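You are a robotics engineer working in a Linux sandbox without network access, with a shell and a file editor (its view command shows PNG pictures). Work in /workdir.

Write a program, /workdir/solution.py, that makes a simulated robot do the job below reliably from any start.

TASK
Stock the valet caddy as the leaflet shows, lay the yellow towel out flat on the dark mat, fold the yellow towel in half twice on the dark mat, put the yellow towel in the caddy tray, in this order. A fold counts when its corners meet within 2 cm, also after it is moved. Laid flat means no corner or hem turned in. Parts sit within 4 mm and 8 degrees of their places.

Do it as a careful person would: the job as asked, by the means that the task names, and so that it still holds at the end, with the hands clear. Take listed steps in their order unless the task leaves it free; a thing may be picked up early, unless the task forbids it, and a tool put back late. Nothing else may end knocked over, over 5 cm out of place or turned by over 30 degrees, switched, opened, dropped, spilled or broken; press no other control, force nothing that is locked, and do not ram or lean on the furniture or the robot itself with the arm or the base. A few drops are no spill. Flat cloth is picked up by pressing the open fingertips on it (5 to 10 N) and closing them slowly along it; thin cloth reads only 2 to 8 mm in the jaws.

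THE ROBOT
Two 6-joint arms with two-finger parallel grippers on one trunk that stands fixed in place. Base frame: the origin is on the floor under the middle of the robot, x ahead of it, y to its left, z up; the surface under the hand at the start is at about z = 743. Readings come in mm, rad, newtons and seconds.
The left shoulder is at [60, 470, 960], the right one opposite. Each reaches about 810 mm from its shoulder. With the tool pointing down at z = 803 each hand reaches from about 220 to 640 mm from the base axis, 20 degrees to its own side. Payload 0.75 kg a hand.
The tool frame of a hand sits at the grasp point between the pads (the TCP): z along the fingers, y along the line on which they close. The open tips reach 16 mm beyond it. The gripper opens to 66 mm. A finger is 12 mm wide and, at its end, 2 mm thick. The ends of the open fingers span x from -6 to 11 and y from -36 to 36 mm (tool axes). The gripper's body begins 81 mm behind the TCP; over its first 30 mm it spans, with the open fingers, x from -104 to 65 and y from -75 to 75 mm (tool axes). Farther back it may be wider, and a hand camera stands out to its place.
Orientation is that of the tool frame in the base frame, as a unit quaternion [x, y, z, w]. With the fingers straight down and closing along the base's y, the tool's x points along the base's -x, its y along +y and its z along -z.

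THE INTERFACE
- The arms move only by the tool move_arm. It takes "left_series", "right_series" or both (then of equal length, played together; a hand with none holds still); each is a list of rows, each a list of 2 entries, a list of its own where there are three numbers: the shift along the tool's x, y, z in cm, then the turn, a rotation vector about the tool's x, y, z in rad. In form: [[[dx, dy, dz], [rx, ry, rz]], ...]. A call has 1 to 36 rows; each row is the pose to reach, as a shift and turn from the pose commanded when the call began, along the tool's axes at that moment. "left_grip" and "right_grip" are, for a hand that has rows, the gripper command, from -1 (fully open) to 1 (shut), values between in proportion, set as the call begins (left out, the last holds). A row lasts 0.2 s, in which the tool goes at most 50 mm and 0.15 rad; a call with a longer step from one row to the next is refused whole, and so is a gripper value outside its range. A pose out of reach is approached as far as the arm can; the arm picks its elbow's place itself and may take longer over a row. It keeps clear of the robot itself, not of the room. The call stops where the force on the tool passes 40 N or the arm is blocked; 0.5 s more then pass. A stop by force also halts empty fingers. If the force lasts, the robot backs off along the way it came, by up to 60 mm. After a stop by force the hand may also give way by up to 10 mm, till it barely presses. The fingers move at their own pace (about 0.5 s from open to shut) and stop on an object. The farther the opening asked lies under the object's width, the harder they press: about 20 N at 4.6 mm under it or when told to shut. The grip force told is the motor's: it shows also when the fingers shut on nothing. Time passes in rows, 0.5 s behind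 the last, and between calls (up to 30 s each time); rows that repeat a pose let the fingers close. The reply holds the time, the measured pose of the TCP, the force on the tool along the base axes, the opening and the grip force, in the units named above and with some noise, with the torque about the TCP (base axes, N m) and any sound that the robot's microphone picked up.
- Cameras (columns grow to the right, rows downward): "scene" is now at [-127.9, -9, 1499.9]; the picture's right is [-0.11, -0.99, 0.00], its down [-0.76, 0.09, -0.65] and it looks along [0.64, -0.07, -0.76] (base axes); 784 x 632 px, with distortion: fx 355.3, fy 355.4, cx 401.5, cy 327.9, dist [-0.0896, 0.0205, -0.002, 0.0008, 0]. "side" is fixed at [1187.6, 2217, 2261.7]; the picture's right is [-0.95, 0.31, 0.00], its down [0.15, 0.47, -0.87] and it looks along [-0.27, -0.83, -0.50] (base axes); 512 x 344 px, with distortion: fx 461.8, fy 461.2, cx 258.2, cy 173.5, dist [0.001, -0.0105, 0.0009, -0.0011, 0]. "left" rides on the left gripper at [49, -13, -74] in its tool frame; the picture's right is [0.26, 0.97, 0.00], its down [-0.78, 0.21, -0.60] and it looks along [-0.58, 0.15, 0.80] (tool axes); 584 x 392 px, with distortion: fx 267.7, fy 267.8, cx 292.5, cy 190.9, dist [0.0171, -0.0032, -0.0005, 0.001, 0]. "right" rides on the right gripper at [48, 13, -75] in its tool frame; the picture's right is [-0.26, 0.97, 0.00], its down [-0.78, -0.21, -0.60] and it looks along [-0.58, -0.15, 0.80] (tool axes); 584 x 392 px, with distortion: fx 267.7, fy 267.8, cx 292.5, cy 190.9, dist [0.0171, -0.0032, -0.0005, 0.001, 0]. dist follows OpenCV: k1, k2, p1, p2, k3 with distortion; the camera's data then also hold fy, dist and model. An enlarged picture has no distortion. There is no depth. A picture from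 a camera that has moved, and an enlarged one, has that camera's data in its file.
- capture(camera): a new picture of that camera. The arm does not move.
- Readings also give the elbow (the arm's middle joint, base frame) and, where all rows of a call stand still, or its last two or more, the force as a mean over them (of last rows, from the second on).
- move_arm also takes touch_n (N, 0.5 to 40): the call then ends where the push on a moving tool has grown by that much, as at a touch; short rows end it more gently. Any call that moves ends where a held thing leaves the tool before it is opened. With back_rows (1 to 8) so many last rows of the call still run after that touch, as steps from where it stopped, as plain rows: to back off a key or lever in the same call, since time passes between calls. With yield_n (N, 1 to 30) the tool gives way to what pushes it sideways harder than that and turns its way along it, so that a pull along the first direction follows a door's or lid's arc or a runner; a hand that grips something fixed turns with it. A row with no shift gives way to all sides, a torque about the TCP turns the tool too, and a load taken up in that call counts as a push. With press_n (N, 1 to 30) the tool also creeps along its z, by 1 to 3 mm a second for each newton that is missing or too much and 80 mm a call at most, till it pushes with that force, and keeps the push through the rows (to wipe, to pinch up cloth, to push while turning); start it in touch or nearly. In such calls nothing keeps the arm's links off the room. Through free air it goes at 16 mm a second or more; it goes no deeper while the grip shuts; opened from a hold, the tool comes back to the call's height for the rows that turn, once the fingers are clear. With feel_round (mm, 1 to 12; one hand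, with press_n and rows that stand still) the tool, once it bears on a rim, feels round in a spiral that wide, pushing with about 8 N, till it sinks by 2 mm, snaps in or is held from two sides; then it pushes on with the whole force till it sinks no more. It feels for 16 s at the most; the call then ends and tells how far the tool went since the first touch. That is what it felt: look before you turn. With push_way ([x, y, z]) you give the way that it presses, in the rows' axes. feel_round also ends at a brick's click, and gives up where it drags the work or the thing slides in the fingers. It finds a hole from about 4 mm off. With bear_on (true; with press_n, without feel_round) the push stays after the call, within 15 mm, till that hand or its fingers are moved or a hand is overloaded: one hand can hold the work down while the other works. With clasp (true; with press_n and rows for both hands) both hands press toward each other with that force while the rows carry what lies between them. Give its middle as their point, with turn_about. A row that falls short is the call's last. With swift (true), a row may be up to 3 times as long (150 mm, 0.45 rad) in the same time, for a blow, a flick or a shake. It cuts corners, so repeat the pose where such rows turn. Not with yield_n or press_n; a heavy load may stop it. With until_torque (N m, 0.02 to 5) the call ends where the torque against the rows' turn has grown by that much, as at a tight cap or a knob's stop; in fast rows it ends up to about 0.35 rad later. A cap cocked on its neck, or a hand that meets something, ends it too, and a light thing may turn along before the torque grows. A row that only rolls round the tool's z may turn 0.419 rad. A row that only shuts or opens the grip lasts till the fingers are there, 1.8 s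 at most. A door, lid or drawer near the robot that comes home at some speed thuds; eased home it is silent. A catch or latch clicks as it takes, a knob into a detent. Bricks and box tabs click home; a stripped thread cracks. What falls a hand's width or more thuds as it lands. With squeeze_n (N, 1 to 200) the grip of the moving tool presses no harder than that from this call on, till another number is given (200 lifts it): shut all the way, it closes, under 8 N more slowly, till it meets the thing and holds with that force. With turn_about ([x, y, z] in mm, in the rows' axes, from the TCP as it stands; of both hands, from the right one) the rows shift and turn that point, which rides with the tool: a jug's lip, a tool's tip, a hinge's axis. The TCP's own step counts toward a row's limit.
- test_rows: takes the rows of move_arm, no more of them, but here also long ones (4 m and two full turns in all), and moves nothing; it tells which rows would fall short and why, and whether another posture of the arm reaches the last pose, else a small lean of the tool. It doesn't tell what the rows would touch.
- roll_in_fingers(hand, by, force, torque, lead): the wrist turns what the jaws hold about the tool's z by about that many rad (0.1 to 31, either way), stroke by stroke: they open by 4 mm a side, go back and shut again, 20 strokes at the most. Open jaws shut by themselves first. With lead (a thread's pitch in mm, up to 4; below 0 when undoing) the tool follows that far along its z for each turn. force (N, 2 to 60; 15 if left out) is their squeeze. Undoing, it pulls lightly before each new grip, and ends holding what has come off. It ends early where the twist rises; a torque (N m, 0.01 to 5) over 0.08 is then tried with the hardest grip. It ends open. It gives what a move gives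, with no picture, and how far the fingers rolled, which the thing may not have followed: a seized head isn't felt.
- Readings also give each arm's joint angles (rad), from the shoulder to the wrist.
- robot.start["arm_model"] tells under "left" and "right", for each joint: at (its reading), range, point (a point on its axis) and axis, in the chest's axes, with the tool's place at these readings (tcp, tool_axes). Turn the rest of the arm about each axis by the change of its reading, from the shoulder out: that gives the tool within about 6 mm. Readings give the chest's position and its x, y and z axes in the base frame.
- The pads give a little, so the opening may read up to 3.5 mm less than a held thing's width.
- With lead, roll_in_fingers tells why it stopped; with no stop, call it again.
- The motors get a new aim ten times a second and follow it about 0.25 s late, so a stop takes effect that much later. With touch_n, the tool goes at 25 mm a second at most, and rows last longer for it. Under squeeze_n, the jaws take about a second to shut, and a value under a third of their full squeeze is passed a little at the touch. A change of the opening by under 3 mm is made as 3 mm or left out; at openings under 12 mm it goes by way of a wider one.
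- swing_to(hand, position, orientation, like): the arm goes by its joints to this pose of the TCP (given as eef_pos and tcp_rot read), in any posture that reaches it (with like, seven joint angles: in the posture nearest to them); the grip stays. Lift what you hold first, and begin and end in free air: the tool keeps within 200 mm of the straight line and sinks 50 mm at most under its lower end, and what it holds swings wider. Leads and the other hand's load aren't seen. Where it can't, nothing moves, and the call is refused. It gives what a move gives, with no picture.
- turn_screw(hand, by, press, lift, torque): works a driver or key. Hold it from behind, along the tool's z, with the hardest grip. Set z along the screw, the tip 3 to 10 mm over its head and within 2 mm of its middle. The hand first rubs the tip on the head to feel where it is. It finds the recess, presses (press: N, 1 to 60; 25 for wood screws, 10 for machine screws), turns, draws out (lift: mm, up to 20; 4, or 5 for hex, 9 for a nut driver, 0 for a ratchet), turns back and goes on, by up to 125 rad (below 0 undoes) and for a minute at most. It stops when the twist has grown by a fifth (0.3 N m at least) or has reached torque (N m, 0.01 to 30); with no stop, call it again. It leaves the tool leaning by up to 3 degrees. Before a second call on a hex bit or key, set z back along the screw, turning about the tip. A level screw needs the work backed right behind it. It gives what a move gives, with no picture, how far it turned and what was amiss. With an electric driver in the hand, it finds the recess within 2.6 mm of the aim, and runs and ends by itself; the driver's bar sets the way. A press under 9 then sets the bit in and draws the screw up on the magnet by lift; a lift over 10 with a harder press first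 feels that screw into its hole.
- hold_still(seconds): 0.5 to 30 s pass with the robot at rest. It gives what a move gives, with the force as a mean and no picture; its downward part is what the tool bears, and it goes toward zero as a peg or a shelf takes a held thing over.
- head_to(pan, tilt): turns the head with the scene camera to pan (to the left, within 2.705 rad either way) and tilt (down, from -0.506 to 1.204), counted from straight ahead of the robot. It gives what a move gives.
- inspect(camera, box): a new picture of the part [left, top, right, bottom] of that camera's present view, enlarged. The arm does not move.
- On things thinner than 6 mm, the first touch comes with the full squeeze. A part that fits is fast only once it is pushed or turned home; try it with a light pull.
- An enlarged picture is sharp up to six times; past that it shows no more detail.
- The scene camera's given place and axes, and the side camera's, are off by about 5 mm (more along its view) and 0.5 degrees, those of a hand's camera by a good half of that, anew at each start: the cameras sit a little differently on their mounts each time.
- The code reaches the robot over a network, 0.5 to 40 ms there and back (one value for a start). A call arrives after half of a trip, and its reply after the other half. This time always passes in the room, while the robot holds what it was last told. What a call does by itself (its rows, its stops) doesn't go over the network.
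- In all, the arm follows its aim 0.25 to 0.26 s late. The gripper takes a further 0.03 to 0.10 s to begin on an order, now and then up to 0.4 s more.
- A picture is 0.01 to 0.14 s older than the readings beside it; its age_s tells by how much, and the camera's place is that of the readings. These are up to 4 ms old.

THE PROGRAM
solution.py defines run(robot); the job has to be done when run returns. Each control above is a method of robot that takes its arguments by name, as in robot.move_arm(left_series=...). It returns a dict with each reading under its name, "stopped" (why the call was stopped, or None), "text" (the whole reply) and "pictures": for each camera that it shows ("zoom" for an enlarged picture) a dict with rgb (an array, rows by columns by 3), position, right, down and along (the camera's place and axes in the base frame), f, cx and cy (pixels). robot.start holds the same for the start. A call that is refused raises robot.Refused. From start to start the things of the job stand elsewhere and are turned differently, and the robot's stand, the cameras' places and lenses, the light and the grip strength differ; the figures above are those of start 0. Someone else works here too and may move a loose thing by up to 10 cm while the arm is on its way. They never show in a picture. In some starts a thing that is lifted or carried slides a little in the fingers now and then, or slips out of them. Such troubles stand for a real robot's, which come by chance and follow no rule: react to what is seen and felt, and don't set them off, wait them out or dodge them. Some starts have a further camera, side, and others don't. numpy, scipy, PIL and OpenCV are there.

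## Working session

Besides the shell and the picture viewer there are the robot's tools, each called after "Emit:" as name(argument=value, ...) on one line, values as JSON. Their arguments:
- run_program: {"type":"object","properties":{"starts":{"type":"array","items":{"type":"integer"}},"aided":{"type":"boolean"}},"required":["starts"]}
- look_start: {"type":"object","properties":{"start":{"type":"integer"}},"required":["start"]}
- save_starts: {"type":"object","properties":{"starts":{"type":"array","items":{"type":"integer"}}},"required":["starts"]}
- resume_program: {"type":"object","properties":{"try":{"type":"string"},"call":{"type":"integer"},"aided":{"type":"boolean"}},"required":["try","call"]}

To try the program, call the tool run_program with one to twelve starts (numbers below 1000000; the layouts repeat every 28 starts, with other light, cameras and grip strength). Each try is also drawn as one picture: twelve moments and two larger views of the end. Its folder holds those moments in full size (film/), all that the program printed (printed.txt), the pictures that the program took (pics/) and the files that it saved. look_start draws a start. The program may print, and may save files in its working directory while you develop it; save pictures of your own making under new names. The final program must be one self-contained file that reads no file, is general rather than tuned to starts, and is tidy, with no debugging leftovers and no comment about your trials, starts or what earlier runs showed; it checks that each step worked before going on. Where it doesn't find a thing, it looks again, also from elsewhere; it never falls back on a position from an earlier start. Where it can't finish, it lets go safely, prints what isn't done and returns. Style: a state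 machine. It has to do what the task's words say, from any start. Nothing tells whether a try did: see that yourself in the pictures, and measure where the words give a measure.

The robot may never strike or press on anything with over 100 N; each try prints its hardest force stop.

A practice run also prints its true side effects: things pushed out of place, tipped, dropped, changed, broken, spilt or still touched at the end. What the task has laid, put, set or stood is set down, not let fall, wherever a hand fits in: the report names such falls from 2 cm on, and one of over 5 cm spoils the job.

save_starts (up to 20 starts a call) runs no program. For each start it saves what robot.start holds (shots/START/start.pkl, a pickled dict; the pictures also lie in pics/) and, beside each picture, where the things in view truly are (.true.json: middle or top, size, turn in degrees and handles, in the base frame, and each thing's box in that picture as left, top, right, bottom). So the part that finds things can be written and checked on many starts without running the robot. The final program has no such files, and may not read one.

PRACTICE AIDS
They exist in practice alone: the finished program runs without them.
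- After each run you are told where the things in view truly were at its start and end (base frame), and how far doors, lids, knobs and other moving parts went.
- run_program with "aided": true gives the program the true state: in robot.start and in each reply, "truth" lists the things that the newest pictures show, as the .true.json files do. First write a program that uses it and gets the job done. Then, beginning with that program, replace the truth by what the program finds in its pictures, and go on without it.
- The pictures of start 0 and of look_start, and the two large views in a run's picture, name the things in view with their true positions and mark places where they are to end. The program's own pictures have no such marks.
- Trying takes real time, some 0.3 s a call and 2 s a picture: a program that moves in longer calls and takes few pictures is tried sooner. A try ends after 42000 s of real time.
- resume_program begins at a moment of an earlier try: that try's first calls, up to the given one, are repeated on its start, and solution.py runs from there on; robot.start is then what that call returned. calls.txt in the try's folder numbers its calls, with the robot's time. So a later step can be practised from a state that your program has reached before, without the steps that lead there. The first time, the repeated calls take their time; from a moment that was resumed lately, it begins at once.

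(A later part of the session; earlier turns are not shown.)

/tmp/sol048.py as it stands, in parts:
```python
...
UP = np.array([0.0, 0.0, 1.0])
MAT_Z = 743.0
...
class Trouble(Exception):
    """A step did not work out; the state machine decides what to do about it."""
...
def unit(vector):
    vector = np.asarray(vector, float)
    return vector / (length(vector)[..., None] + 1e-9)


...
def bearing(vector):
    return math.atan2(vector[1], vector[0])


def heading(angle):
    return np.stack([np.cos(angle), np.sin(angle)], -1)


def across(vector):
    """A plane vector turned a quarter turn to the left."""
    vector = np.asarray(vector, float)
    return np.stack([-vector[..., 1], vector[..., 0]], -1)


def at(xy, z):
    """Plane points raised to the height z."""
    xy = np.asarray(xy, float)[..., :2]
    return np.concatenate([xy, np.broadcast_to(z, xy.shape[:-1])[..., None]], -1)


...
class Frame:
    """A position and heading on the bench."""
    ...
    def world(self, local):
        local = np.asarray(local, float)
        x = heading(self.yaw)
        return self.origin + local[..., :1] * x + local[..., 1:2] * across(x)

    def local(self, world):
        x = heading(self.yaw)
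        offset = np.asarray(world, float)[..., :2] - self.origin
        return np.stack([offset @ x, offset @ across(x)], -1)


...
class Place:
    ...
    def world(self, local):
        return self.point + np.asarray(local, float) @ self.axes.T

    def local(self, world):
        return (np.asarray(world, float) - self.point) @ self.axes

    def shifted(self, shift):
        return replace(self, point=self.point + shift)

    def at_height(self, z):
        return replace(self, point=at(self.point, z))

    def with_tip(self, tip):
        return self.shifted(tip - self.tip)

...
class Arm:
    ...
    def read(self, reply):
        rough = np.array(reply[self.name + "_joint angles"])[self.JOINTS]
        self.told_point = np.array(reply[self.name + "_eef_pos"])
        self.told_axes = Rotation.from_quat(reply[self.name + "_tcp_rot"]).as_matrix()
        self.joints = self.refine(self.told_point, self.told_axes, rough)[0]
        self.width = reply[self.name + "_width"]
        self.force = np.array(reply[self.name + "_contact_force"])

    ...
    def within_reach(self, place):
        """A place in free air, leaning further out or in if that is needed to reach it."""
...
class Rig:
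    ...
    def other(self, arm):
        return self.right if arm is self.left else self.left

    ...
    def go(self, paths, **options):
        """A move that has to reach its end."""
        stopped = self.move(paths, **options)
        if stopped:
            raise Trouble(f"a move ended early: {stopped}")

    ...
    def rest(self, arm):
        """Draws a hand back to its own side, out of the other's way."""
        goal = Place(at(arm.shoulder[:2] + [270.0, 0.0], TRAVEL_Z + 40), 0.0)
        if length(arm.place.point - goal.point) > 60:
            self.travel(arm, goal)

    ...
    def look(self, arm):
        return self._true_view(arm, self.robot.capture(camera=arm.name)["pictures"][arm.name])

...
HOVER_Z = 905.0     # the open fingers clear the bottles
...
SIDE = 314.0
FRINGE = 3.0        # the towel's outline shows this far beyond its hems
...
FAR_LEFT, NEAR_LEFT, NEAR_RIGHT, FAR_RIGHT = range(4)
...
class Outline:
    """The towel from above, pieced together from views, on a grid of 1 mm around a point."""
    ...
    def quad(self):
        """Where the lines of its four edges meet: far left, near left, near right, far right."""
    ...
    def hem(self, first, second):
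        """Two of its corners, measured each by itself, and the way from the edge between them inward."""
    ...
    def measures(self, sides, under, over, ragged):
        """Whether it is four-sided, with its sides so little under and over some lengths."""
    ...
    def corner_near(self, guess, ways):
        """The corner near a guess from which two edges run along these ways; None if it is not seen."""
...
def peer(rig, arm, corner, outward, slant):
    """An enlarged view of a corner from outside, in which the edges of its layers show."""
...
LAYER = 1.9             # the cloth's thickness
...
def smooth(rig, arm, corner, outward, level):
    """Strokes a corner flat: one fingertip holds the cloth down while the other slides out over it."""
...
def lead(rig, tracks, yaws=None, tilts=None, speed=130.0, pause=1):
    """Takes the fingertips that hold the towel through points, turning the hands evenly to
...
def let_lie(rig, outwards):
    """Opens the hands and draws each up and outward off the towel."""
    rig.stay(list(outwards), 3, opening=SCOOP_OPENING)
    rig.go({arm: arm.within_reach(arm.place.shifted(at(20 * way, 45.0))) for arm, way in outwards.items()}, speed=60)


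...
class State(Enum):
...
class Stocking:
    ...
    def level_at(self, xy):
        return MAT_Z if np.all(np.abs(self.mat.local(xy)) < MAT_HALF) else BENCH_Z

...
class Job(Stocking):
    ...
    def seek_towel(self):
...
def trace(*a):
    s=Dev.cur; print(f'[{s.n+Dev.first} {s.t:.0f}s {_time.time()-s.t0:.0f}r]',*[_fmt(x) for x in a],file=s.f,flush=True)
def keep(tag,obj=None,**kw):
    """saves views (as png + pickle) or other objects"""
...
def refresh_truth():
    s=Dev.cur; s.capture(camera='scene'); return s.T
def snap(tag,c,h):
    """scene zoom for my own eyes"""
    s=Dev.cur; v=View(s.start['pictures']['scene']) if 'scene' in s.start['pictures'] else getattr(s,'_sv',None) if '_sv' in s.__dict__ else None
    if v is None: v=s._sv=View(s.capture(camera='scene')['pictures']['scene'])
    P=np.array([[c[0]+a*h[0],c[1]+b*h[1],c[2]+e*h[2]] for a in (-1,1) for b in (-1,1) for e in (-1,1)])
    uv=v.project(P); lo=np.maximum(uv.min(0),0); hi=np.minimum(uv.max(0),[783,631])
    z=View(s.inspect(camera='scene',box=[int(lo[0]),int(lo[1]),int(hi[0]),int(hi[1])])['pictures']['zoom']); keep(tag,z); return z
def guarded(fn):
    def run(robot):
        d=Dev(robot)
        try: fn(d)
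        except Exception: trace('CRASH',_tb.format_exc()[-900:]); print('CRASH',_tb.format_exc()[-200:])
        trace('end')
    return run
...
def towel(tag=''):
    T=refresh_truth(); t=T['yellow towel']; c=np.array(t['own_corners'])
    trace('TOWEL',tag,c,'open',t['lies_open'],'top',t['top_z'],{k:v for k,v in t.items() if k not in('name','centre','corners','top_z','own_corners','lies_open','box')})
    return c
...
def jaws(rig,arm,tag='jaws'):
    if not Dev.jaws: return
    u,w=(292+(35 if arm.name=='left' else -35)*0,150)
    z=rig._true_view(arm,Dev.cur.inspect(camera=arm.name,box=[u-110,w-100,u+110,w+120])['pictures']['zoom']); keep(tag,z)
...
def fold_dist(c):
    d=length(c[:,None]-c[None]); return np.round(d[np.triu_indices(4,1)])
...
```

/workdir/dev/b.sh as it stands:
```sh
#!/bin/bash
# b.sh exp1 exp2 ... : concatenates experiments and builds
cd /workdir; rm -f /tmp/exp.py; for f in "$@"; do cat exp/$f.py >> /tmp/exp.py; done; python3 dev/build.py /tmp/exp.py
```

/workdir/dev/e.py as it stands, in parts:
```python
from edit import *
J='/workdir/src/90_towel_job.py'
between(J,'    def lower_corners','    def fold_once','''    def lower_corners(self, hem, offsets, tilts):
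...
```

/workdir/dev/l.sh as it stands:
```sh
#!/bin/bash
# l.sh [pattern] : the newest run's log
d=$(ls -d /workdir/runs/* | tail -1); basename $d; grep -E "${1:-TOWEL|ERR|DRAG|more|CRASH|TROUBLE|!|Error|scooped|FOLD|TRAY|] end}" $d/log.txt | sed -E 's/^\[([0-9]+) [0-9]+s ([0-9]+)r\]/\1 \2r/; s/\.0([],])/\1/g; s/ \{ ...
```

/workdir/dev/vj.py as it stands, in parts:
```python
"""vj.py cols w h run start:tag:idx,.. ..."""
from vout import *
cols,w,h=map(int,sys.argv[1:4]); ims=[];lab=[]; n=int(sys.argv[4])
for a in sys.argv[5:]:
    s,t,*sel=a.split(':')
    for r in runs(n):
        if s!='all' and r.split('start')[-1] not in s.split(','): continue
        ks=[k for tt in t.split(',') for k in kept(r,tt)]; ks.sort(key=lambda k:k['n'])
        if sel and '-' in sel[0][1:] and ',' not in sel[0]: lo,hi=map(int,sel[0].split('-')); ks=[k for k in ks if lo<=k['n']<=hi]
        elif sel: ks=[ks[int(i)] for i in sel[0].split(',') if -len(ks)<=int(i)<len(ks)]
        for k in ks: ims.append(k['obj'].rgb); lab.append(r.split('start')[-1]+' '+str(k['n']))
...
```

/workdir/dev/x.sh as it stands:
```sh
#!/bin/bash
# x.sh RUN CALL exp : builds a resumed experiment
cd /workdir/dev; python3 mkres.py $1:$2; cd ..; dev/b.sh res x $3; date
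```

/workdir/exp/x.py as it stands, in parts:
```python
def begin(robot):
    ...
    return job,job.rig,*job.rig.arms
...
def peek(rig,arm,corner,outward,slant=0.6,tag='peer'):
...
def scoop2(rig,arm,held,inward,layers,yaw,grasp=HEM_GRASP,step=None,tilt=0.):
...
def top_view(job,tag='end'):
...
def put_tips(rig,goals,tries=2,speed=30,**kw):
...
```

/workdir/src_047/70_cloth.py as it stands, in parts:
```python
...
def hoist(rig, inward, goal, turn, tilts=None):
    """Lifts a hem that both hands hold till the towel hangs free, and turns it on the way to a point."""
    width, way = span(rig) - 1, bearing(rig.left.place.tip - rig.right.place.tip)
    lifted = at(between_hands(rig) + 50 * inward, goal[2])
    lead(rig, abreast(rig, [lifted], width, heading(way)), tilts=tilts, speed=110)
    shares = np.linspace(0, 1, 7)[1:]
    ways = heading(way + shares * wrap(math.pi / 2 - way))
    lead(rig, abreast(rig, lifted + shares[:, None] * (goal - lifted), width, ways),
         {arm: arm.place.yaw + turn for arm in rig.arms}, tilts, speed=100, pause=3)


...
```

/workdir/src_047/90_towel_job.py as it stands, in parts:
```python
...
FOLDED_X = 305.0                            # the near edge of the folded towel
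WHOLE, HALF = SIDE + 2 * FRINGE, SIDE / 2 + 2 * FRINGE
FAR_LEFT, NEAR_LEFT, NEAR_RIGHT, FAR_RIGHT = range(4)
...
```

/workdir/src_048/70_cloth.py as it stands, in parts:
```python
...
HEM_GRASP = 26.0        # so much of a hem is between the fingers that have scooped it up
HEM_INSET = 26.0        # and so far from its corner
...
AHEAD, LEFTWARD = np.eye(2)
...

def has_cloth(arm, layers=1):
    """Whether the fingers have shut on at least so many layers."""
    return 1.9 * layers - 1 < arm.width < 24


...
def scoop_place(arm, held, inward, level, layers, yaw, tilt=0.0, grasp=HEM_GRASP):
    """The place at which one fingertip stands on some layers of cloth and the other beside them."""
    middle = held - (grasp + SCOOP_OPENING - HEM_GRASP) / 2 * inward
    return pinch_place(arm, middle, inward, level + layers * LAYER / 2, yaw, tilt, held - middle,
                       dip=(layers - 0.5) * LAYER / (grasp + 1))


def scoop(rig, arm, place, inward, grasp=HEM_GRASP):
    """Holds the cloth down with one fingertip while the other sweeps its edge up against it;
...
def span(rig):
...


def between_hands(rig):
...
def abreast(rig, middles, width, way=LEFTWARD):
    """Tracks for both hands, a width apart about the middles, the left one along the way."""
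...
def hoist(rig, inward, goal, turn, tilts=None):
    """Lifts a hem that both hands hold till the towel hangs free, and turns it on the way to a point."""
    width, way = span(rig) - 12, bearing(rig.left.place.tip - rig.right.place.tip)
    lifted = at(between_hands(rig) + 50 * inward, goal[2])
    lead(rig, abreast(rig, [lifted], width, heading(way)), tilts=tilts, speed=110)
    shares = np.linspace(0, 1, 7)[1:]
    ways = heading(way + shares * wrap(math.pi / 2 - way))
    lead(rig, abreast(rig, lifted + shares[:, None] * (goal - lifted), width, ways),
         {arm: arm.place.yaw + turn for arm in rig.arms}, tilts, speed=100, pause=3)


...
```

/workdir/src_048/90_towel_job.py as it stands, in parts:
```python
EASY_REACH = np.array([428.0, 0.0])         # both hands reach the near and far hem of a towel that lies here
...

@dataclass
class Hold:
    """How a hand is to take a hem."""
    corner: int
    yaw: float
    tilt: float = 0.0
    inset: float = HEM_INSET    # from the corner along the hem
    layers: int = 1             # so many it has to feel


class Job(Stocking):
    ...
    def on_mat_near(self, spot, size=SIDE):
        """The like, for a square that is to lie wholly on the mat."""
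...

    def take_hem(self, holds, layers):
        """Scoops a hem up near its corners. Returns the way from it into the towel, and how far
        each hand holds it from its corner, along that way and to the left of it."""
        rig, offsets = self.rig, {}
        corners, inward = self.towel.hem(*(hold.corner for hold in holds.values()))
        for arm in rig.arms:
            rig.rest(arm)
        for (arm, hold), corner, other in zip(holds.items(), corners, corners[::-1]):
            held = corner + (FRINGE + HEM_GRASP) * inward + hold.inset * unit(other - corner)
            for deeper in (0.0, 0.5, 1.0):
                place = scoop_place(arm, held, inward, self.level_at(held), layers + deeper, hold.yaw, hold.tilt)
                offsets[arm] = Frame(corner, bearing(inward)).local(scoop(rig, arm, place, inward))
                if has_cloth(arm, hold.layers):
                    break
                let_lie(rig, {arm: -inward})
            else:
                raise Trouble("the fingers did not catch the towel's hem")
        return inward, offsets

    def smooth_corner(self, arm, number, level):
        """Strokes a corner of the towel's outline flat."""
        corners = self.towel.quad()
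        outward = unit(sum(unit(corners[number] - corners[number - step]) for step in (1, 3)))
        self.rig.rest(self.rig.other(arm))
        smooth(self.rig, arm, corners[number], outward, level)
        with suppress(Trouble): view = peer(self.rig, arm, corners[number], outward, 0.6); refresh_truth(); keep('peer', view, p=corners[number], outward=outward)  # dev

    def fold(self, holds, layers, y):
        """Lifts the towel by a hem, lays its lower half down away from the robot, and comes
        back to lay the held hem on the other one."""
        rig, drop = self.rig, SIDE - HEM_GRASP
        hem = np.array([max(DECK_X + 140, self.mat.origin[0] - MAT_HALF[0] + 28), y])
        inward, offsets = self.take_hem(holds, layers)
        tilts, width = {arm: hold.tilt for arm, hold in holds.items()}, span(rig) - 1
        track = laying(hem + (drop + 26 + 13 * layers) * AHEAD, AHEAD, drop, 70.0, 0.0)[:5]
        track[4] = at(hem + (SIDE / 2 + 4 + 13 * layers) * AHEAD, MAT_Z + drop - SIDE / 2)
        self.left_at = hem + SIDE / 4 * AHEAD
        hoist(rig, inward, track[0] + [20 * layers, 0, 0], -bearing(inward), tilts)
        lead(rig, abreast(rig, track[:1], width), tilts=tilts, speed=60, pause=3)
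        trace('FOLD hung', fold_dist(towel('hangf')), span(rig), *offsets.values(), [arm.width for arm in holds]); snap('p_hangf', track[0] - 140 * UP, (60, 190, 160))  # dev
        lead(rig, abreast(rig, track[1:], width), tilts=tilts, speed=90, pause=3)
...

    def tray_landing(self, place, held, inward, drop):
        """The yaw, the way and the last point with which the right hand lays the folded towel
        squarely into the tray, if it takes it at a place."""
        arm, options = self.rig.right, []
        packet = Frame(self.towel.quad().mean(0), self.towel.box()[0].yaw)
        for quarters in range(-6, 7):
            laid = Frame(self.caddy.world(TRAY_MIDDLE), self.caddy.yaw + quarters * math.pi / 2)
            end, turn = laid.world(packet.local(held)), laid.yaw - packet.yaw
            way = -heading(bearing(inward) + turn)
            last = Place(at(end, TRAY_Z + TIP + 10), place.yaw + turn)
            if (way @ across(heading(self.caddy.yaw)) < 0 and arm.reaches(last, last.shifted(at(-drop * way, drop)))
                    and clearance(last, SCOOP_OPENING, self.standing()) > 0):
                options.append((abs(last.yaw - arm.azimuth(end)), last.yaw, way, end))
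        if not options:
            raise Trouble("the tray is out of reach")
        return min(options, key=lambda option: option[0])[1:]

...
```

Emit:
resume_program(try="047_start25", call=641, aided=true)

```text
start 25: the program ran to its end; ended at 1181 s after 96 calls; force stops 0; side effects: none; picture: runs/057_start25/film.png
truly, at the start (base frame, mm): valet caddy middle [513.0, -365.0, 760.0], turned -12.0 degrees; glass cleaner bottle middle [269.0, 479.0, 800.0], turned -76.0 degrees; wax bottle middle [342.0, 296.0, 800.0], turned -97.0 degrees; wheel cleaner bottle middle [330.0, 376.0, 800.0], turned -14.0 degrees; touch-up paint stick middle [415.0, 500.0, 782.0], turned -47.0 degrees; lacquer stick middle [256.0, 340.0, 782.0], turned -54.0 degrees; door seal stick middle [331.0, 453.0, 782.0], turned 34.0 degrees; lock oil stick middle [273.0, 421.0, 782.0], turned -161.0 degrees; yellow towel middle [552.0, 447.0, 755.0], its own corners [[557.0, 467.0, 741.0], [617.0, 397.0, 741.0], [540.0, 395.0, 753.0], [470.0, 579.0, 741.0]], 29% lying open; dark mat top [435.0, 40.0, 743.0], turned -90.0 degrees; caddy tray top [501.0, -423.0, 744.0], turned -12.0 degrees
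truly, at the end (base frame, mm): valet caddy middle [513.0, -365.0, 760.0], turned -12.0 degrees; glass cleaner bottle middle [471.0, -227.0, 808.0], turned -130.0 degrees; wax bottle middle [539.0, -241.0, 808.0], turned 67.0 degrees; wheel cleaner bottle middle [606.0, -255.0, 808.0], turned -84.0 degrees; touch-up paint stick middle [452.0, -284.0, 790.0], turned -146.0 degrees; lacquer stick middle [502.0, -293.0, 790.0], turned 38.0 degrees; door seal stick middle [552.0, -303.0, 790.0], turned -10.0 degrees; lock oil stick middle [602.0, -313.0, 790.0], turned 176.0 degrees; yellow towel middle [384.0, 49.0, 746.0], its own corners [[462.0, 202.0, 746.0], [456.0, -106.0, 751.0], [458.0, -106.0, 753.0], [459.0, 203.0, 757.0]], 49% lying open; dark mat top [435.0, 40.0, 743.0], turned -90.0 degrees; caddy tray top [501.0, -423.0, 744.0], turned -12.0 degrees
```

```bash
cd /workdir; dev/l.sh 'TOWEL|ERR|CRASH|peek|smooth|FOLD|] end'; cd dev; python3 vj.py 4 400 300 57 25:jaws,p,peer
```

```text
057_start25
672 104r TOWEL held [[576,200,749],[564,-104,755],[286,-106,753],[287,205,756]] open 0.92 top 769.00
674 119r TOWEL pulled [[461,202,747],[450,-102,761],[222,-103,884],[219,206,878]] open 0.77 top 895.00
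676 135r ERR corner left [453.9,209.4] [459.1,205.2] [29.7,-22.3]
677 136r ERR corner right [456.1,-110.6] [458.1,-103.2] [29.6,20.1]
680 160r ERR tips [-1.1,-0.29,-0.46] [0.82,1.56,2.76]
681 161r TOWEL placed [[461,202,747],[451,-102,761],[431,-102,757],[429,202,753]] open 0.48 top 768.00
684 170r TOWEL released [[461,202,747],[455,-105,753],[443,-105,761],[447,204,762]] open 0.48 top 762.00
700 214r   smooth [-40.6,-47.8,746] 12.90 [-3.9,2.1,10.2]
701 218r   smooth [-37.6,-45.1,746.3] 26.40 [-4.9,1.4,8.5]
702 223r   smooth [-34.5,-42,746.7] 39.60 [-5.3,0.9,9.7]
703 227r   smooth [-27.8,-36.1,746.8] 52.90 [-7.2,2.8,7.6]
704 232r   smooth [-24.1,-32.6,746.8] 66.00 [-7.3,2.2,7.2]
706 236r TOWEL smoothed [[462,202,745],[455,-105,753],[443,-105,761],[459,203,757]] open 0.48 top 761.00
723 288r   smooth [-42.2,46.4,746.6] 13.10 [-7.2,-5.3,6.5]
724 294r   smooth [-39.6,44.2,746.6] 26.20 [-5.5,-2.1,10.8]
725 300r   smooth [-35.5,41.1,746.6] 39.40 [0.1,5,8.5]
726 306r   smooth [-31.9,38,746.9] 52.70 [3,9.1,10.5]
727 312r   smooth [-26.5,33.8,747] 66.00 [0.9,7.4,7.7]
729 318r TOWEL smoothed [[462,202,746],[456,-106,751],[458,-106,753],[459,203,757]] open 0.49 top 759.00
735 329r TOWEL end [[462,202,746],[456,-106,751],[458,-106,753],[459,203,757]] open 0.49 top 759.00
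735 329r FOLD [308,308,11,3,309,309]
737 331r end
```

View /workdir/view/a.png

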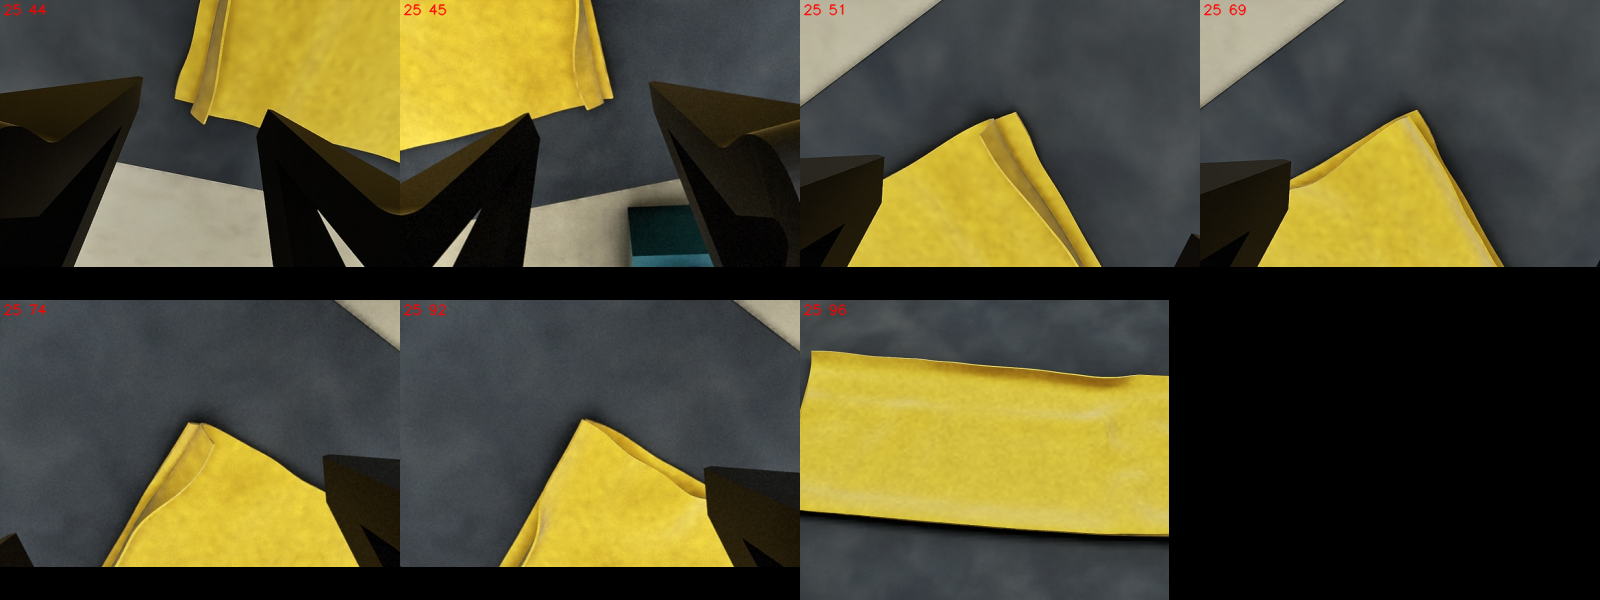

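```bash
cd /workdir; cat >> exp/x.py <<'EOF'
def fold2(job,arm,inset,ylim,see=lambda t:None,extra=0.,height=14.,tilt=0.,G=26.):
    rig=job.rig; rig.rest(rig.other(arm))
    (A,o),inward=job.towel.hem(FAR_LEFT,NEAR_LEFT); side=across(inward)
    held=scoop2(rig,arm,A+(FRINGE+G)*inward-inset*side,inward,2,0.,G,tilt=tilt); off=Frame(A,bearing(inward)).local(held); see('held')
    end=held+(SIDE-52)*inward
    if end[1]<ylim: end=end+(ylim-end[1])/inward[1]*inward
    P=lambda d,h: at(end-d*inward,MAT_Z+h); T={arm:tilt}
    lead(rig,{arm:[at(held+10*inward,MAT_Z+70),P(200,135)]},tilts=T,speed=90,pause=2); see('pulled')
    lead(rig,{arm:[P(130,130),P(75,105),P(40,75)]},tilts=T,speed=90,pause=3); see('look')
    guess=end+26*inward+inset*side; v=rig.look(arm); keep('p',v)
    c=Outline([v],guess,200).corner_near(guess,[-inward,-side]); trace('ERR corner',guess,c,off)
    g=at(c+(extra-off[0])*inward+off[1]*side,MAT_Z+height)
    lead(rig,{arm:[g+at(-12*inward,28.),g+4*UP]},tilts=T,speed=70,pause=2)
    put_tips(rig,{arm:g}); see('placed'); jaws(rig,arm)
    return inward,c
EOF
cat > exp/x4.py <<'EOF'
def main(robot):
    job,rig,L,R=begin(robot)
    job.seek_towel()
    def see(t): towel(t); snap('p',np.array([390,60,780.]),(110,170,40))
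    inward,c=fold2(job,L,60.,-35.,see)
    let_lie(rig,{L:inward}); towel('released'); jaws(rig,L)
    out=unit(inward+across(inward)); rig.rest(L); peek(rig,R,c,out,0.3)
    smooth(rig,R,c,out,MAT_Z+4*LAYER); towel('smoothed'); peek(rig,R,c,out,0.3)
    top_view(job)
run=guarded(main)
EOF
dev/x.sh 057_start25 735 x4
```

```text
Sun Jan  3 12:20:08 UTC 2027
```

Emit:
resume_program(try="057_start25", call=735, aided=true)

```text
start 25: the program ran to its end; ended at 1222 s after 33 calls; force stops 0; side effects: valet towel is still touched; picture: runs/058_start25/film.png
truly, at the start (base frame, mm): valet caddy middle [513.0, -365.0, 760.0], turned -12.0 degrees; glass cleaner bottle middle [269.0, 479.0, 800.0], turned -76.0 degrees; wax bottle middle [342.0, 296.0, 800.0], turned -97.0 degrees; wheel cleaner bottle middle [330.0, 376.0, 800.0], turned -14.0 degrees; touch-up paint stick middle [415.0, 500.0, 782.0], turned -47.0 degrees; lacquer stick middle [256.0, 340.0, 782.0], turned -54.0 degrees; door seal stick middle [331.0, 453.0, 782.0], turned 34.0 degrees; lock oil stick middle [273.0, 421.0, 782.0], turned -161.0 degrees; yellow towel middle [552.0, 447.0, 755.0], its own corners [[557.0, 467.0, 741.0], [617.0, 397.0, 741.0], [540.0, 395.0, 753.0], [470.0, 579.0, 741.0]], 29% lying open; dark mat top [435.0, 40.0, 743.0], turned -90.0 degrees; caddy tray top [501.0, -423.0, 744.0], turned -12.0 degrees
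truly, at the end (base frame, mm): valet caddy middle [513.0, -365.0, 760.0], turned -12.0 degrees; glass cleaner bottle middle [471.0, -227.0, 808.0], turned -130.0 degrees; wax bottle middle [539.0, -241.0, 808.0], turned 67.0 degrees; wheel cleaner bottle middle [606.0, -255.0, 808.0], turned -84.0 degrees; touch-up paint stick middle [452.0, -284.0, 790.0], turned -146.0 degrees; lacquer stick middle [502.0, -293.0, 790.0], turned 38.0 degrees; door seal stick middle [552.0, -303.0, 790.0], turned -10.0 degrees; lock oil stick middle [602.0, -313.0, 790.0], turned 176.0 degrees; yellow towel middle [388.0, 18.0, 762.0], its own corners [[433.0, -2.0, 828.0], [459.0, -85.0, 748.0], [462.0, -82.0, 758.0], [428.0, -33.0, 809.0]], 28% lying open; dark mat top [435.0, 40.0, 743.0], turned -90.0 degrees; caddy tray top [501.0, -423.0, 744.0], turned -12.0 degrees; valet leaflet middle [797.0, -66.0, 873.0], turned -84.0 degrees
CRASH ile "solution.py", line 2492, in fold2
    g=at(c+(extra-off[0])*inward+off[1]*side,MAT_Z+height)
         ~^~~~~~~~~~~~~~~~~~~~~~
TypeError: unsupported operand type(s) for +: 'NoneType' and 'float'
```

```bash
cd /workdir; dev/l.sh 'TOWEL|ERR|CRASH|peek|scooped|FOLD|] end|Trouble'; cd dev; python3 vj.py 4 400 270 58 25:jaws,p,peer
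```

```text
058_start25
758 59r   scooped [399.2,182] [3.01,-3.68] 3.20
759 60r TOWEL held [[442,195,763],[457,-106,750],[458,-108,755],[437,193,777]] open 0.45 top 777.00
763 74r TOWEL pulled [[444,164,888],[459,-85,748],[462,-82,757],[437,154,904]] open 0.38 top 904.00
766 89r TOWEL look [[433,-2,828],[459,-85,748],[462,-82,758],[428,-33,808]] open 0.28 top 828.00
768 90r ERR corner [449.6,-63.3] None [28.3,-61.5]
768 90r CRASH Traceback (most recent call last):
768 90r end
```

View /workdir/view/a.png

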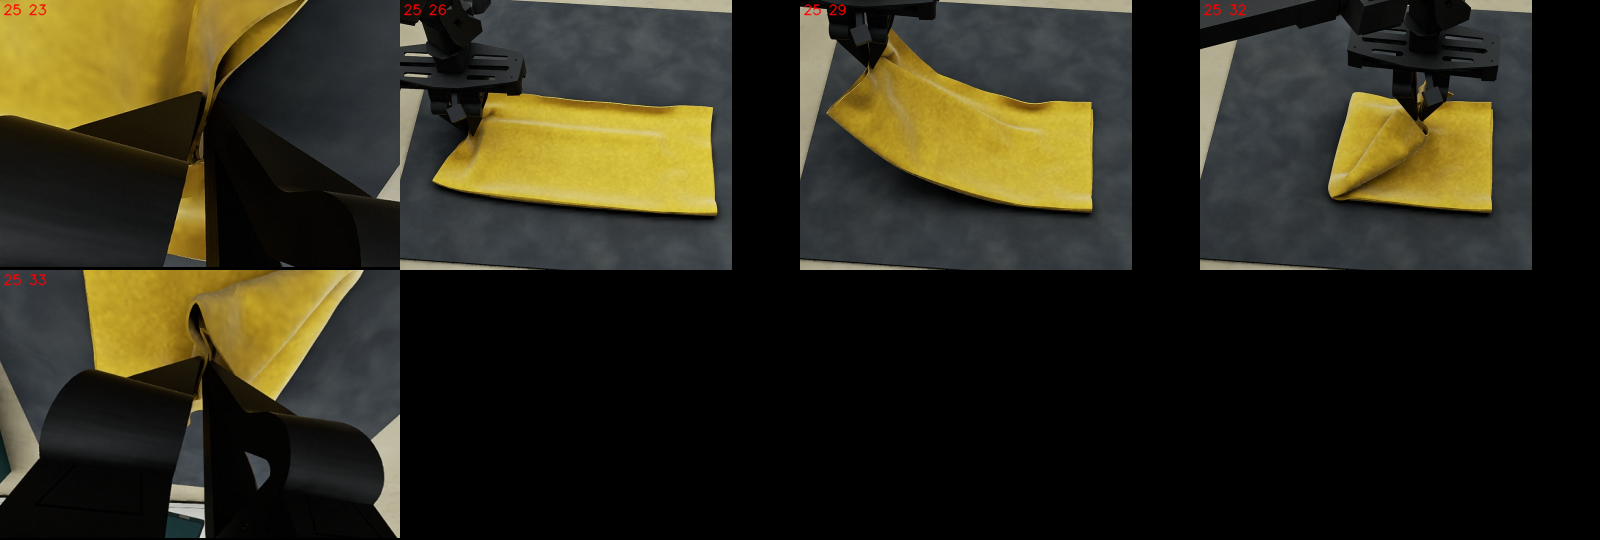

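```bash
cd /workdir; cat dev/edit.py; python3 - <<'EOF'
import re
p='/workdir/src/90_towel_job.py'; s=open(p).read()
a=s.index('    def take_hem(self, holds, layers):'); b=s.index('    def tray_landing(')
s=s[:a]+'''    def take_hem(self, holds, layers):
        """Scoops a hem up near its corners. Returns the way from it into the towel, and how far
        each hand holds it from its corner, along that way and to the left of it."""
        rig, offsets = self.rig, {}
        corners, inward = self.towel.hem(*(hold.corner for hold in holds.values()))
        for arm in rig.arms:
            rig.rest(arm)
        for (arm, hold), corner, other in zip(holds.items(), corners, corners[::-1]):
            held = corner + (FRINGE + HEM_GRASP) * inward + hold.inset * unit(other - corner)
            place = scoop_place(arm, held, inward, self.level_at(held), layers, hold.yaw, hold.tilt)
            offsets[arm] = Frame(corner, bearing(inward)).local(scoop(rig, arm, place, inward))
            if not has_cloth(arm):
                raise Trouble("the fingers did not catch the towel's hem")
        return inward, offsets

    def smooth_corner(self, arm, number, level):
        """Strokes a corner of the towel's outline flat."""
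        corners = self.towel.quad()
        outward = unit(sum(unit(corners[number] - corners[number - step]) for step in (1, 3)))
        self.rig.rest(self.rig.other(arm))
        smooth(self.rig, arm, corners[number], outward, level)
        with suppress(Trouble): view = peer(self.rig, arm, corners[number], outward, 0.3); refresh_truth(); keep('peer', view, p=corners[number], outward=outward)  # dev

    def fold_over(self, other_hem, offsets, tilts, layers):
        """Draws the held hem back till the other one has slid to a place, then lays it on that one."""
        rig, way, width = self.rig, heading(other_hem.yaw), span(rig) - 3
        track = [at(other_hem.world([-back, 0]), MAT_Z + height) for back, height in FOLDING]
        self.left_at = other_hem.world([-SIDE / 4, 0])
        lead(rig, abreast(rig, track[:1], width, across(way)), tilts=tilts, speed=90, pause=2)
        towel('pulled'); snap('p', at(self.left_at, 790.), (120, 190, 50))  # dev
        lead(rig, abreast(rig, track[1:], width, across(way)), tilts=tilts, speed=90, pause=3)
        shifts = {arm: self.lower_corner(arm, other_hem, offsets[arm][1]) + [4 - offsets[arm][0], offsets[arm][1]]
                  - other_hem.local(arm.place.tip) for arm in rig.arms if not tilts[arm]}
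        mean, goals = np.mean(list(shifts.values()), 0), {}
        for arm in rig.arms:
            spot = other_hem.local(arm.place.tip) + [shifts.get(arm, mean)[0], mean[1]]
            goals[arm] = at(other_hem.world(spot), MAT_Z + 7 + 2 * layers * LAYER + 8 * math.sin(tilts[arm]))
        lead(rig, {arm: [goal + at(-12 * way, 28.0), goal + 4 * UP] for arm, goal in goals.items()},
             tilts=tilts, speed=70, pause=2)
        for _ in range(2):
            rig.go({arm: arm.place.with_tip(goal) for arm, goal in goals.items()}, speed=30, pause=2)
        towel('placed'); trace('ERR tips', *[arm.place.tip - goal for arm, goal in goals.items()], *[arm.place.lean for arm in goals], [arm.width for arm in goals]); [jaws(rig, arm) for arm in goals]  # dev
        let_lie(rig, {arm: way for arm in rig.arms})
        rig.go({arm: arm.within_reach(arm.place.at_height(HOVER_Z).shifted([-40, 60 * arm.side, 0])) for arm in rig.arms})
        rig.rest(self.own_arm)
        self.seek_towel()
        trace('FOLD rough', fold_dist(towel('rough')))  # dev

    def lower_corner(self, arm, hem, inset):
        """The corner of the lying hem that a hand sees ahead of it, in that hem's frame."""
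        way, guess = heading(hem.yaw), hem.world([0, hem.local(arm.place.tip)[1] - inset])
        view = self.rig.look(arm)
        corner = Outline([view], guess, 200).corner_near(guess, [-way, -arm.side * across(way)])
        keep('lower', view, guess=guess, side=arm.side); trace('ERR lower', arm.name, guess, corner)  # dev
        if corner is None:
            raise Trouble("the towel's other hem is not to be seen")
        return hem.local(corner)

    def fold_once(self):
        """Lays the near hem on the far one."""
        rig, (left, right) = self.rig, self.rig.arms
        inward, offsets = self.take_hem({left: Hold(NEAR_LEFT, math.pi / 2), right: Hold(NEAR_RIGHT, -math.pi / 2)}, 1)
        start = between_hands(rig)
        lead(rig, abreast(rig, [at(start + 10 * inward, MAT_Z + 70)], span(rig) - 1, across(inward)), speed=90)
        self.fold_over(Frame(start + (FOLDED_X - start[0]) / inward[0] * inward, bearing(inward)), offsets, {left: 0, right: 0}, 1)
        sides, self.shunned, self.spreads = np.tile([HALF, WHOLE], 2), self.left_at - SIDE / 4 * AHEAD, 0
        if not self.towel.measures(sides, 30, 30, 40):
            raise Trouble("the first fold is not even")
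        self.smooth_corner(left, FAR_LEFT, MAT_Z + 2 * LAYER)
        self.smooth_corner(right, FAR_RIGHT, MAT_Z + 2 * LAYER)
        self.seek_towel().measures(sides, 25, 25, 25)
        trace('FOLD1', fold_dist(towel('fold1')))  # dev
        if np.sort(fold_dist(towel('fold1')))[1] > 28: raise Trouble('truly bad')  # dev
        return State.FOLD_AGAIN

    @property
    def stack(self):
        """The corner of the folded towel at which its own four corners lie."""
        return FAR_RIGHT if self.own_arm is self.rig.left else FAR_LEFT

    def fold_again(self):
        """Lifts the towel by the end that both hands reach, turns it, and lays that end on the other."""
        rig, near, far = self.rig, self.own_arm, self.rig.other(self.own_arm)
        numbers = (NEAR_RIGHT, FAR_RIGHT) if near is rig.left else (NEAR_LEFT, FAR_LEFT)
        tilts, drop = {near: 0.65, far: 0.0}, SIDE - HEM_GRASP
        end = np.array([FOLDED_X, self.on_mat_near(EASY_REACH - 80 * (near is rig.right) * LEFTWARD, SIDE / 2 + 20)[1]])
        inward, offsets = self.take_hem({near: Hold(numbers[0], 0.0, tilts[near], 24.0), far: Hold(numbers[1], 0.0)}, 2)
        track = [at(end - back * AHEAD, MAT_Z + share * drop) for back, share in ((-25, 1.12), (-5, 1.0), (85, 0.85), (170, 0.66))]
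        towel('held')  # dev
        hoist(rig, inward, track[0], -bearing(inward), tilts)
        trace('FOLD hung', fold_dist(towel('hangf')), span(rig), *offsets.values(), [arm.width for arm in tilts]); snap('p', track[0] - 140 * UP, (60, 190, 160))  # dev
        lead(rig, abreast(rig, track[1:], span(rig)), tilts=tilts, speed=90)
        self.fold_over(Frame(end, 0.0), offsets, tilts, 2)
        self.shunned = self.left_at + SIDE / 4 * np.array([-1, near.side])
        if not self.towel.measures(HALF, 35, 35, 40):
            raise Trouble("the second fold is not even")
        self.smooth_corner(far, self.stack, MAT_Z + 4 * LAYER)
        self.seek_towel().measures(HALF, 35, 35, 35)
        trace('FOLD2', fold_dist(towel('fold2')))  # dev
        if fold_dist(towel('fold2')).max() > 40: raise Trouble('truly bad')  # dev
        return State.STOW

'''+s[b:]
s=s.replace('''    inset: float = HEM_INSET    # from the corner along the hem
    layers: int = 1             # so many it has to feel
''','''    inset: float = 20.0     # from the corner along the hem
''')
s=s.replace('''

@dataclass
class Hold:''','''FOLDED_X = 462.0                            # the far edge of the folded towel
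FOLDING = [(233, 135), (156, 130), (101, 105), (66, 75)]    # the fingertips' way: short of that edge, and height


@dataclass
class Hold:''',1)
open(p,'w').write(s)
p='/workdir/src/70_cloth.py'; s=open(p).read()
s=s.replace('''def has_cloth(arm, layers=1):
    """Whether the fingers have shut on at least so many layers."""
    return 1.9 * layers - 1 < arm.width < 24''','''def has_cloth(arm):
    return 0.9 < arm.width < 24''')
s=s.replace("dip=(layers - 0.5) * LAYER / (grasp + 1))","dip=(1.5 * layers - 0.45) / (grasp + 6))")
s=s.replace("width, way = span(rig) - 12, bearing","width, way = span(rig) - 1, bearing")
open(p,'w').write(s)
EOF
cat > exp/x4.py <<'EOF'
def main(robot):
    job,rig,L,R=begin(robot)
    job.seek_towel(); job.fold_again()
    top_view(job)
run=guarded(main)
EOF
dev/x.sh 057_start25 735 x4
```

```text
def sub(path,*pairs):
    s=open(path).read()
    for a,b in pairs:
        assert s.count(a)==1,(path,a,s.count(a))
        s=s.replace(a,b)
    open(path,'w').write(s)
def between(path,first,last,text):
    s=open(path).read(); a=s.index(first); b=s.index(last,a) if last else len(s)
    open(path,'w').write(s[:a]+text+s[b:])
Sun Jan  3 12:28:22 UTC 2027
```

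Emit:
resume_program(try="057_start25", call=735, aided=true)

```text
start 25: the program ran to its end; ended at 1248 s after 41 calls; force stops 0; side effects: valet towel is still touched; picture: runs/059_start25/film.png
truly, at the start (base frame, mm): valet caddy middle [513.0, -365.0, 760.0], turned -12.0 degrees; glass cleaner bottle middle [269.0, 479.0, 800.0], turned -76.0 degrees; wax bottle middle [342.0, 296.0, 800.0], turned -97.0 degrees; wheel cleaner bottle middle [330.0, 376.0, 800.0], turned -14.0 degrees; touch-up paint stick middle [415.0, 500.0, 782.0], turned -47.0 degrees; lacquer stick middle [256.0, 340.0, 782.0], turned -54.0 degrees; door seal stick middle [331.0, 453.0, 782.0], turned 34.0 degrees; lock oil stick middle [273.0, 421.0, 782.0], turned -161.0 degrees; yellow towel middle [552.0, 447.0, 755.0], its own corners [[557.0, 467.0, 741.0], [617.0, 397.0, 741.0], [540.0, 395.0, 753.0], [470.0, 579.0, 741.0]], 29% lying open; dark mat top [435.0, 40.0, 743.0], turned -90.0 degrees; caddy tray top [501.0, -423.0, 744.0], turned -12.0 degrees
truly, at the end (base frame, mm): valet caddy middle [513.0, -365.0, 760.0], turned -12.0 degrees; glass cleaner bottle middle [471.0, -227.0, 808.0], turned -130.0 degrees; wax bottle middle [539.0, -241.0, 808.0], turned 67.0 degrees; wheel cleaner bottle middle [606.0, -255.0, 808.0], turned -84.0 degrees; touch-up paint stick middle [452.0, -284.0, 790.0], turned -146.0 degrees; lacquer stick middle [502.0, -293.0, 790.0], turned 38.0 degrees; door seal stick middle [552.0, -303.0, 790.0], turned -10.0 degrees; lock oil stick middle [602.0, -313.0, 790.0], turned 176.0 degrees; yellow towel middle [355.0, 7.0, 820.0], its own corners [[467.0, -61.0, 744.0], [291.0, -59.0, 940.0],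 [289.0, -64.0, 939.0], [458.0, -75.0, 755.0]], 30% lying open; dark mat top [435.0, 40.0, 743.0], turned -90.0 degrees; caddy tray top [501.0, -423.0, 744.0], turned -12.0 degrees
CRASH g, heading(other_hem.yaw), span(rig) - 3
                                                             ^^^
UnboundLocalError: cannot access local variable 'rig' where it is not associated with a value
```

```bash
cd /workdir; dev/l.sh 'TOWEL|ERR|CRASH|peek|scooped|FOLD|] end|Trouble'; cd dev; python3 vj.py 5 320 240 59 25:jaws,p,peer,lower
```

```text
059_start25
759 61r   scooped [335.4,-85.6] [1.05,3.88] 2.60
769 112r   scooped [440.5,-75] [-0.29,-0.09] 3.20
770 113r TOWEL held [[461,202,746],[442,-79,765],[450,-81,764],[459,201,758]] open 0.46 top 772.00
773 149r TOWEL hangf [[472,-52,755],[486,-64,1068],[484,-67,1064],[493,-63,772]] open 0.07 top 1075.00
773 149r FOLD hung [314,310,29,5,296,292] 102.67 [23.6,-32.1] [30.2,20.3] [2.60,3.10]
776 164r CRASH Traceback (most recent call last):
776 164r end
```

View /workdir/view/a.png

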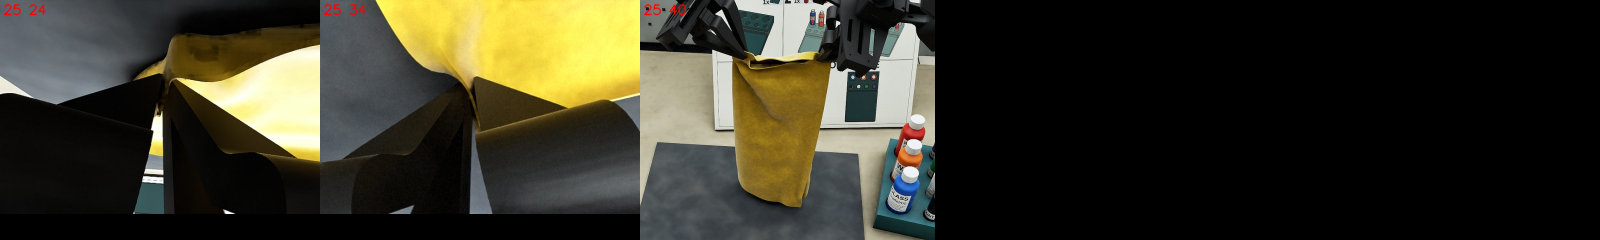

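```bash
cd /workdir; sed -i 's/rig, way, width = self.rig, heading(other_hem.yaw), span(rig) - 3/rig, way, width = self.rig, heading(other_hem.yaw), span(self.rig) - 3/' src/90_towel_job.py; dev/x.sh 057_start25 735 x4
```

```text
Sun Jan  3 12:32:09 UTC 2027
```

Emit:
resume_program(try="057_start25", call=735, aided=true)

```text
start 25: the program ran to its end; ended at 1319 s after 89 calls; force stops 0; side effects: none; picture: runs/060_start25/film.png
truly, at the start (base frame, mm): valet caddy middle [513.0, -365.0, 760.0], turned -12.0 degrees; glass cleaner bottle middle [269.0, 479.0, 800.0], turned -76.0 degrees; wax bottle middle [342.0, 296.0, 800.0], turned -97.0 degrees; wheel cleaner bottle middle [330.0, 376.0, 800.0], turned -14.0 degrees; touch-up paint stick middle [415.0, 500.0, 782.0], turned -47.0 degrees; lacquer stick middle [256.0, 340.0, 782.0], turned -54.0 degrees; door seal stick middle [331.0, 453.0, 782.0], turned 34.0 degrees; lock oil stick middle [273.0, 421.0, 782.0], turned -161.0 degrees; yellow towel middle [552.0, 447.0, 755.0], its own corners [[557.0, 467.0, 741.0], [617.0, 397.0, 741.0], [540.0, 395.0, 753.0], [470.0, 579.0, 741.0]], 29% lying open; dark mat top [435.0, 40.0, 743.0], turned -90.0 degrees; caddy tray top [501.0, -423.0, 744.0], turned -12.0 degrees
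truly, at the end (base frame, mm): valet caddy middle [513.0, -365.0, 760.0], turned -12.0 degrees; glass cleaner bottle middle [471.0, -227.0, 808.0], turned -130.0 degrees; wax bottle middle [539.0, -241.0, 808.0], turned 67.0 degrees; wheel cleaner bottle middle [606.0, -255.0, 808.0], turned -84.0 degrees; touch-up paint stick middle [452.0, -284.0, 790.0], turned -146.0 degrees; lacquer stick middle [502.0, -293.0, 790.0], turned 38.0 degrees; door seal stick middle [552.0, -303.0, 790.0], turned -10.0 degrees; lock oil stick middle [602.0, -313.0, 790.0], turned 176.0 degrees; yellow towel middle [397.0, 13.0, 749.0], its own corners [[468.0, -46.0, 744.0], [470.0, -61.0, 748.0], [484.0, -63.0, 754.0], [458.0, -66.0, 746.0]], 27% lying open; dark mat top [435.0, 40.0, 743.0], turned -90.0 degrees; caddy tray top [501.0, -423.0, 744.0], turned -12.0 degrees
```

```bash
cd /workdir; dev/l.sh 'TOWEL|ERR|CRASH|peek|FOLD|] end|Trouble'; cd dev; python3 vj.py 4 400 300 60 25:jaws,p,peer,lower:41-200
```

```text
060_start25
769 112r TOWEL held [[461,202,745],[448,-80,761],[448,-79,760],[460,198,758]] open 0.46 top 771.00
772 154r TOWEL hangf [[475,-69,759],[487,-67,1062],[488,-70,1060],[497,-73,778]] open 0.07 top 1078.00
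772 154r FOLD hung [303,301,29,4,284,282] 106.84 [25.2,-30.4] [29.1,20.4] [2.70,3.10]
777 183r TOWEL pulled [[468,-46,744],[227,-62,888],[227,-66,885],[458,-61,755]] open 0.38 top 897.00
780 201r ERR lower right [462,-72.8] [468.1,-62]
784 223r TOWEL placed [[468,-46,744],[440,-52,765],[441,-55,763],[458,-63,754]] open 0.23 top 779.00
784 223r ERR tips [1,0.12,0.98] [-0.05,1.66,4.19] [-0.28,-0.59] [0.04,0.04] [2.70,3.10]
796 249r TOWEL rough [[468,-46,744],[465,-58,750],[476,-63,757],[458,-65,748]] open 0.27 top 769.00
796 249r FOLD rough [14,23,22,14,10,20]
820 338r TOWEL fold2 [[468,-46,744],[470,-61,748],[484,-63,754],[458,-66,746]] open 0.27 top 769.00
820 338r FOLD2 [16,25,22,15,13,27]
821 339r TOWEL fold2 [[468,-46,744],[470,-61,748],[484,-63,754],[458,-66,746]] open 0.27 top 769.00
823 343r TOWEL end [[468,-46,744],[470,-61,748],[484,-63,754],[458,-66,746]] open 0.27 top 769.00
823 343r FOLD [16,25,22,15,13,27]
824 343r end
```

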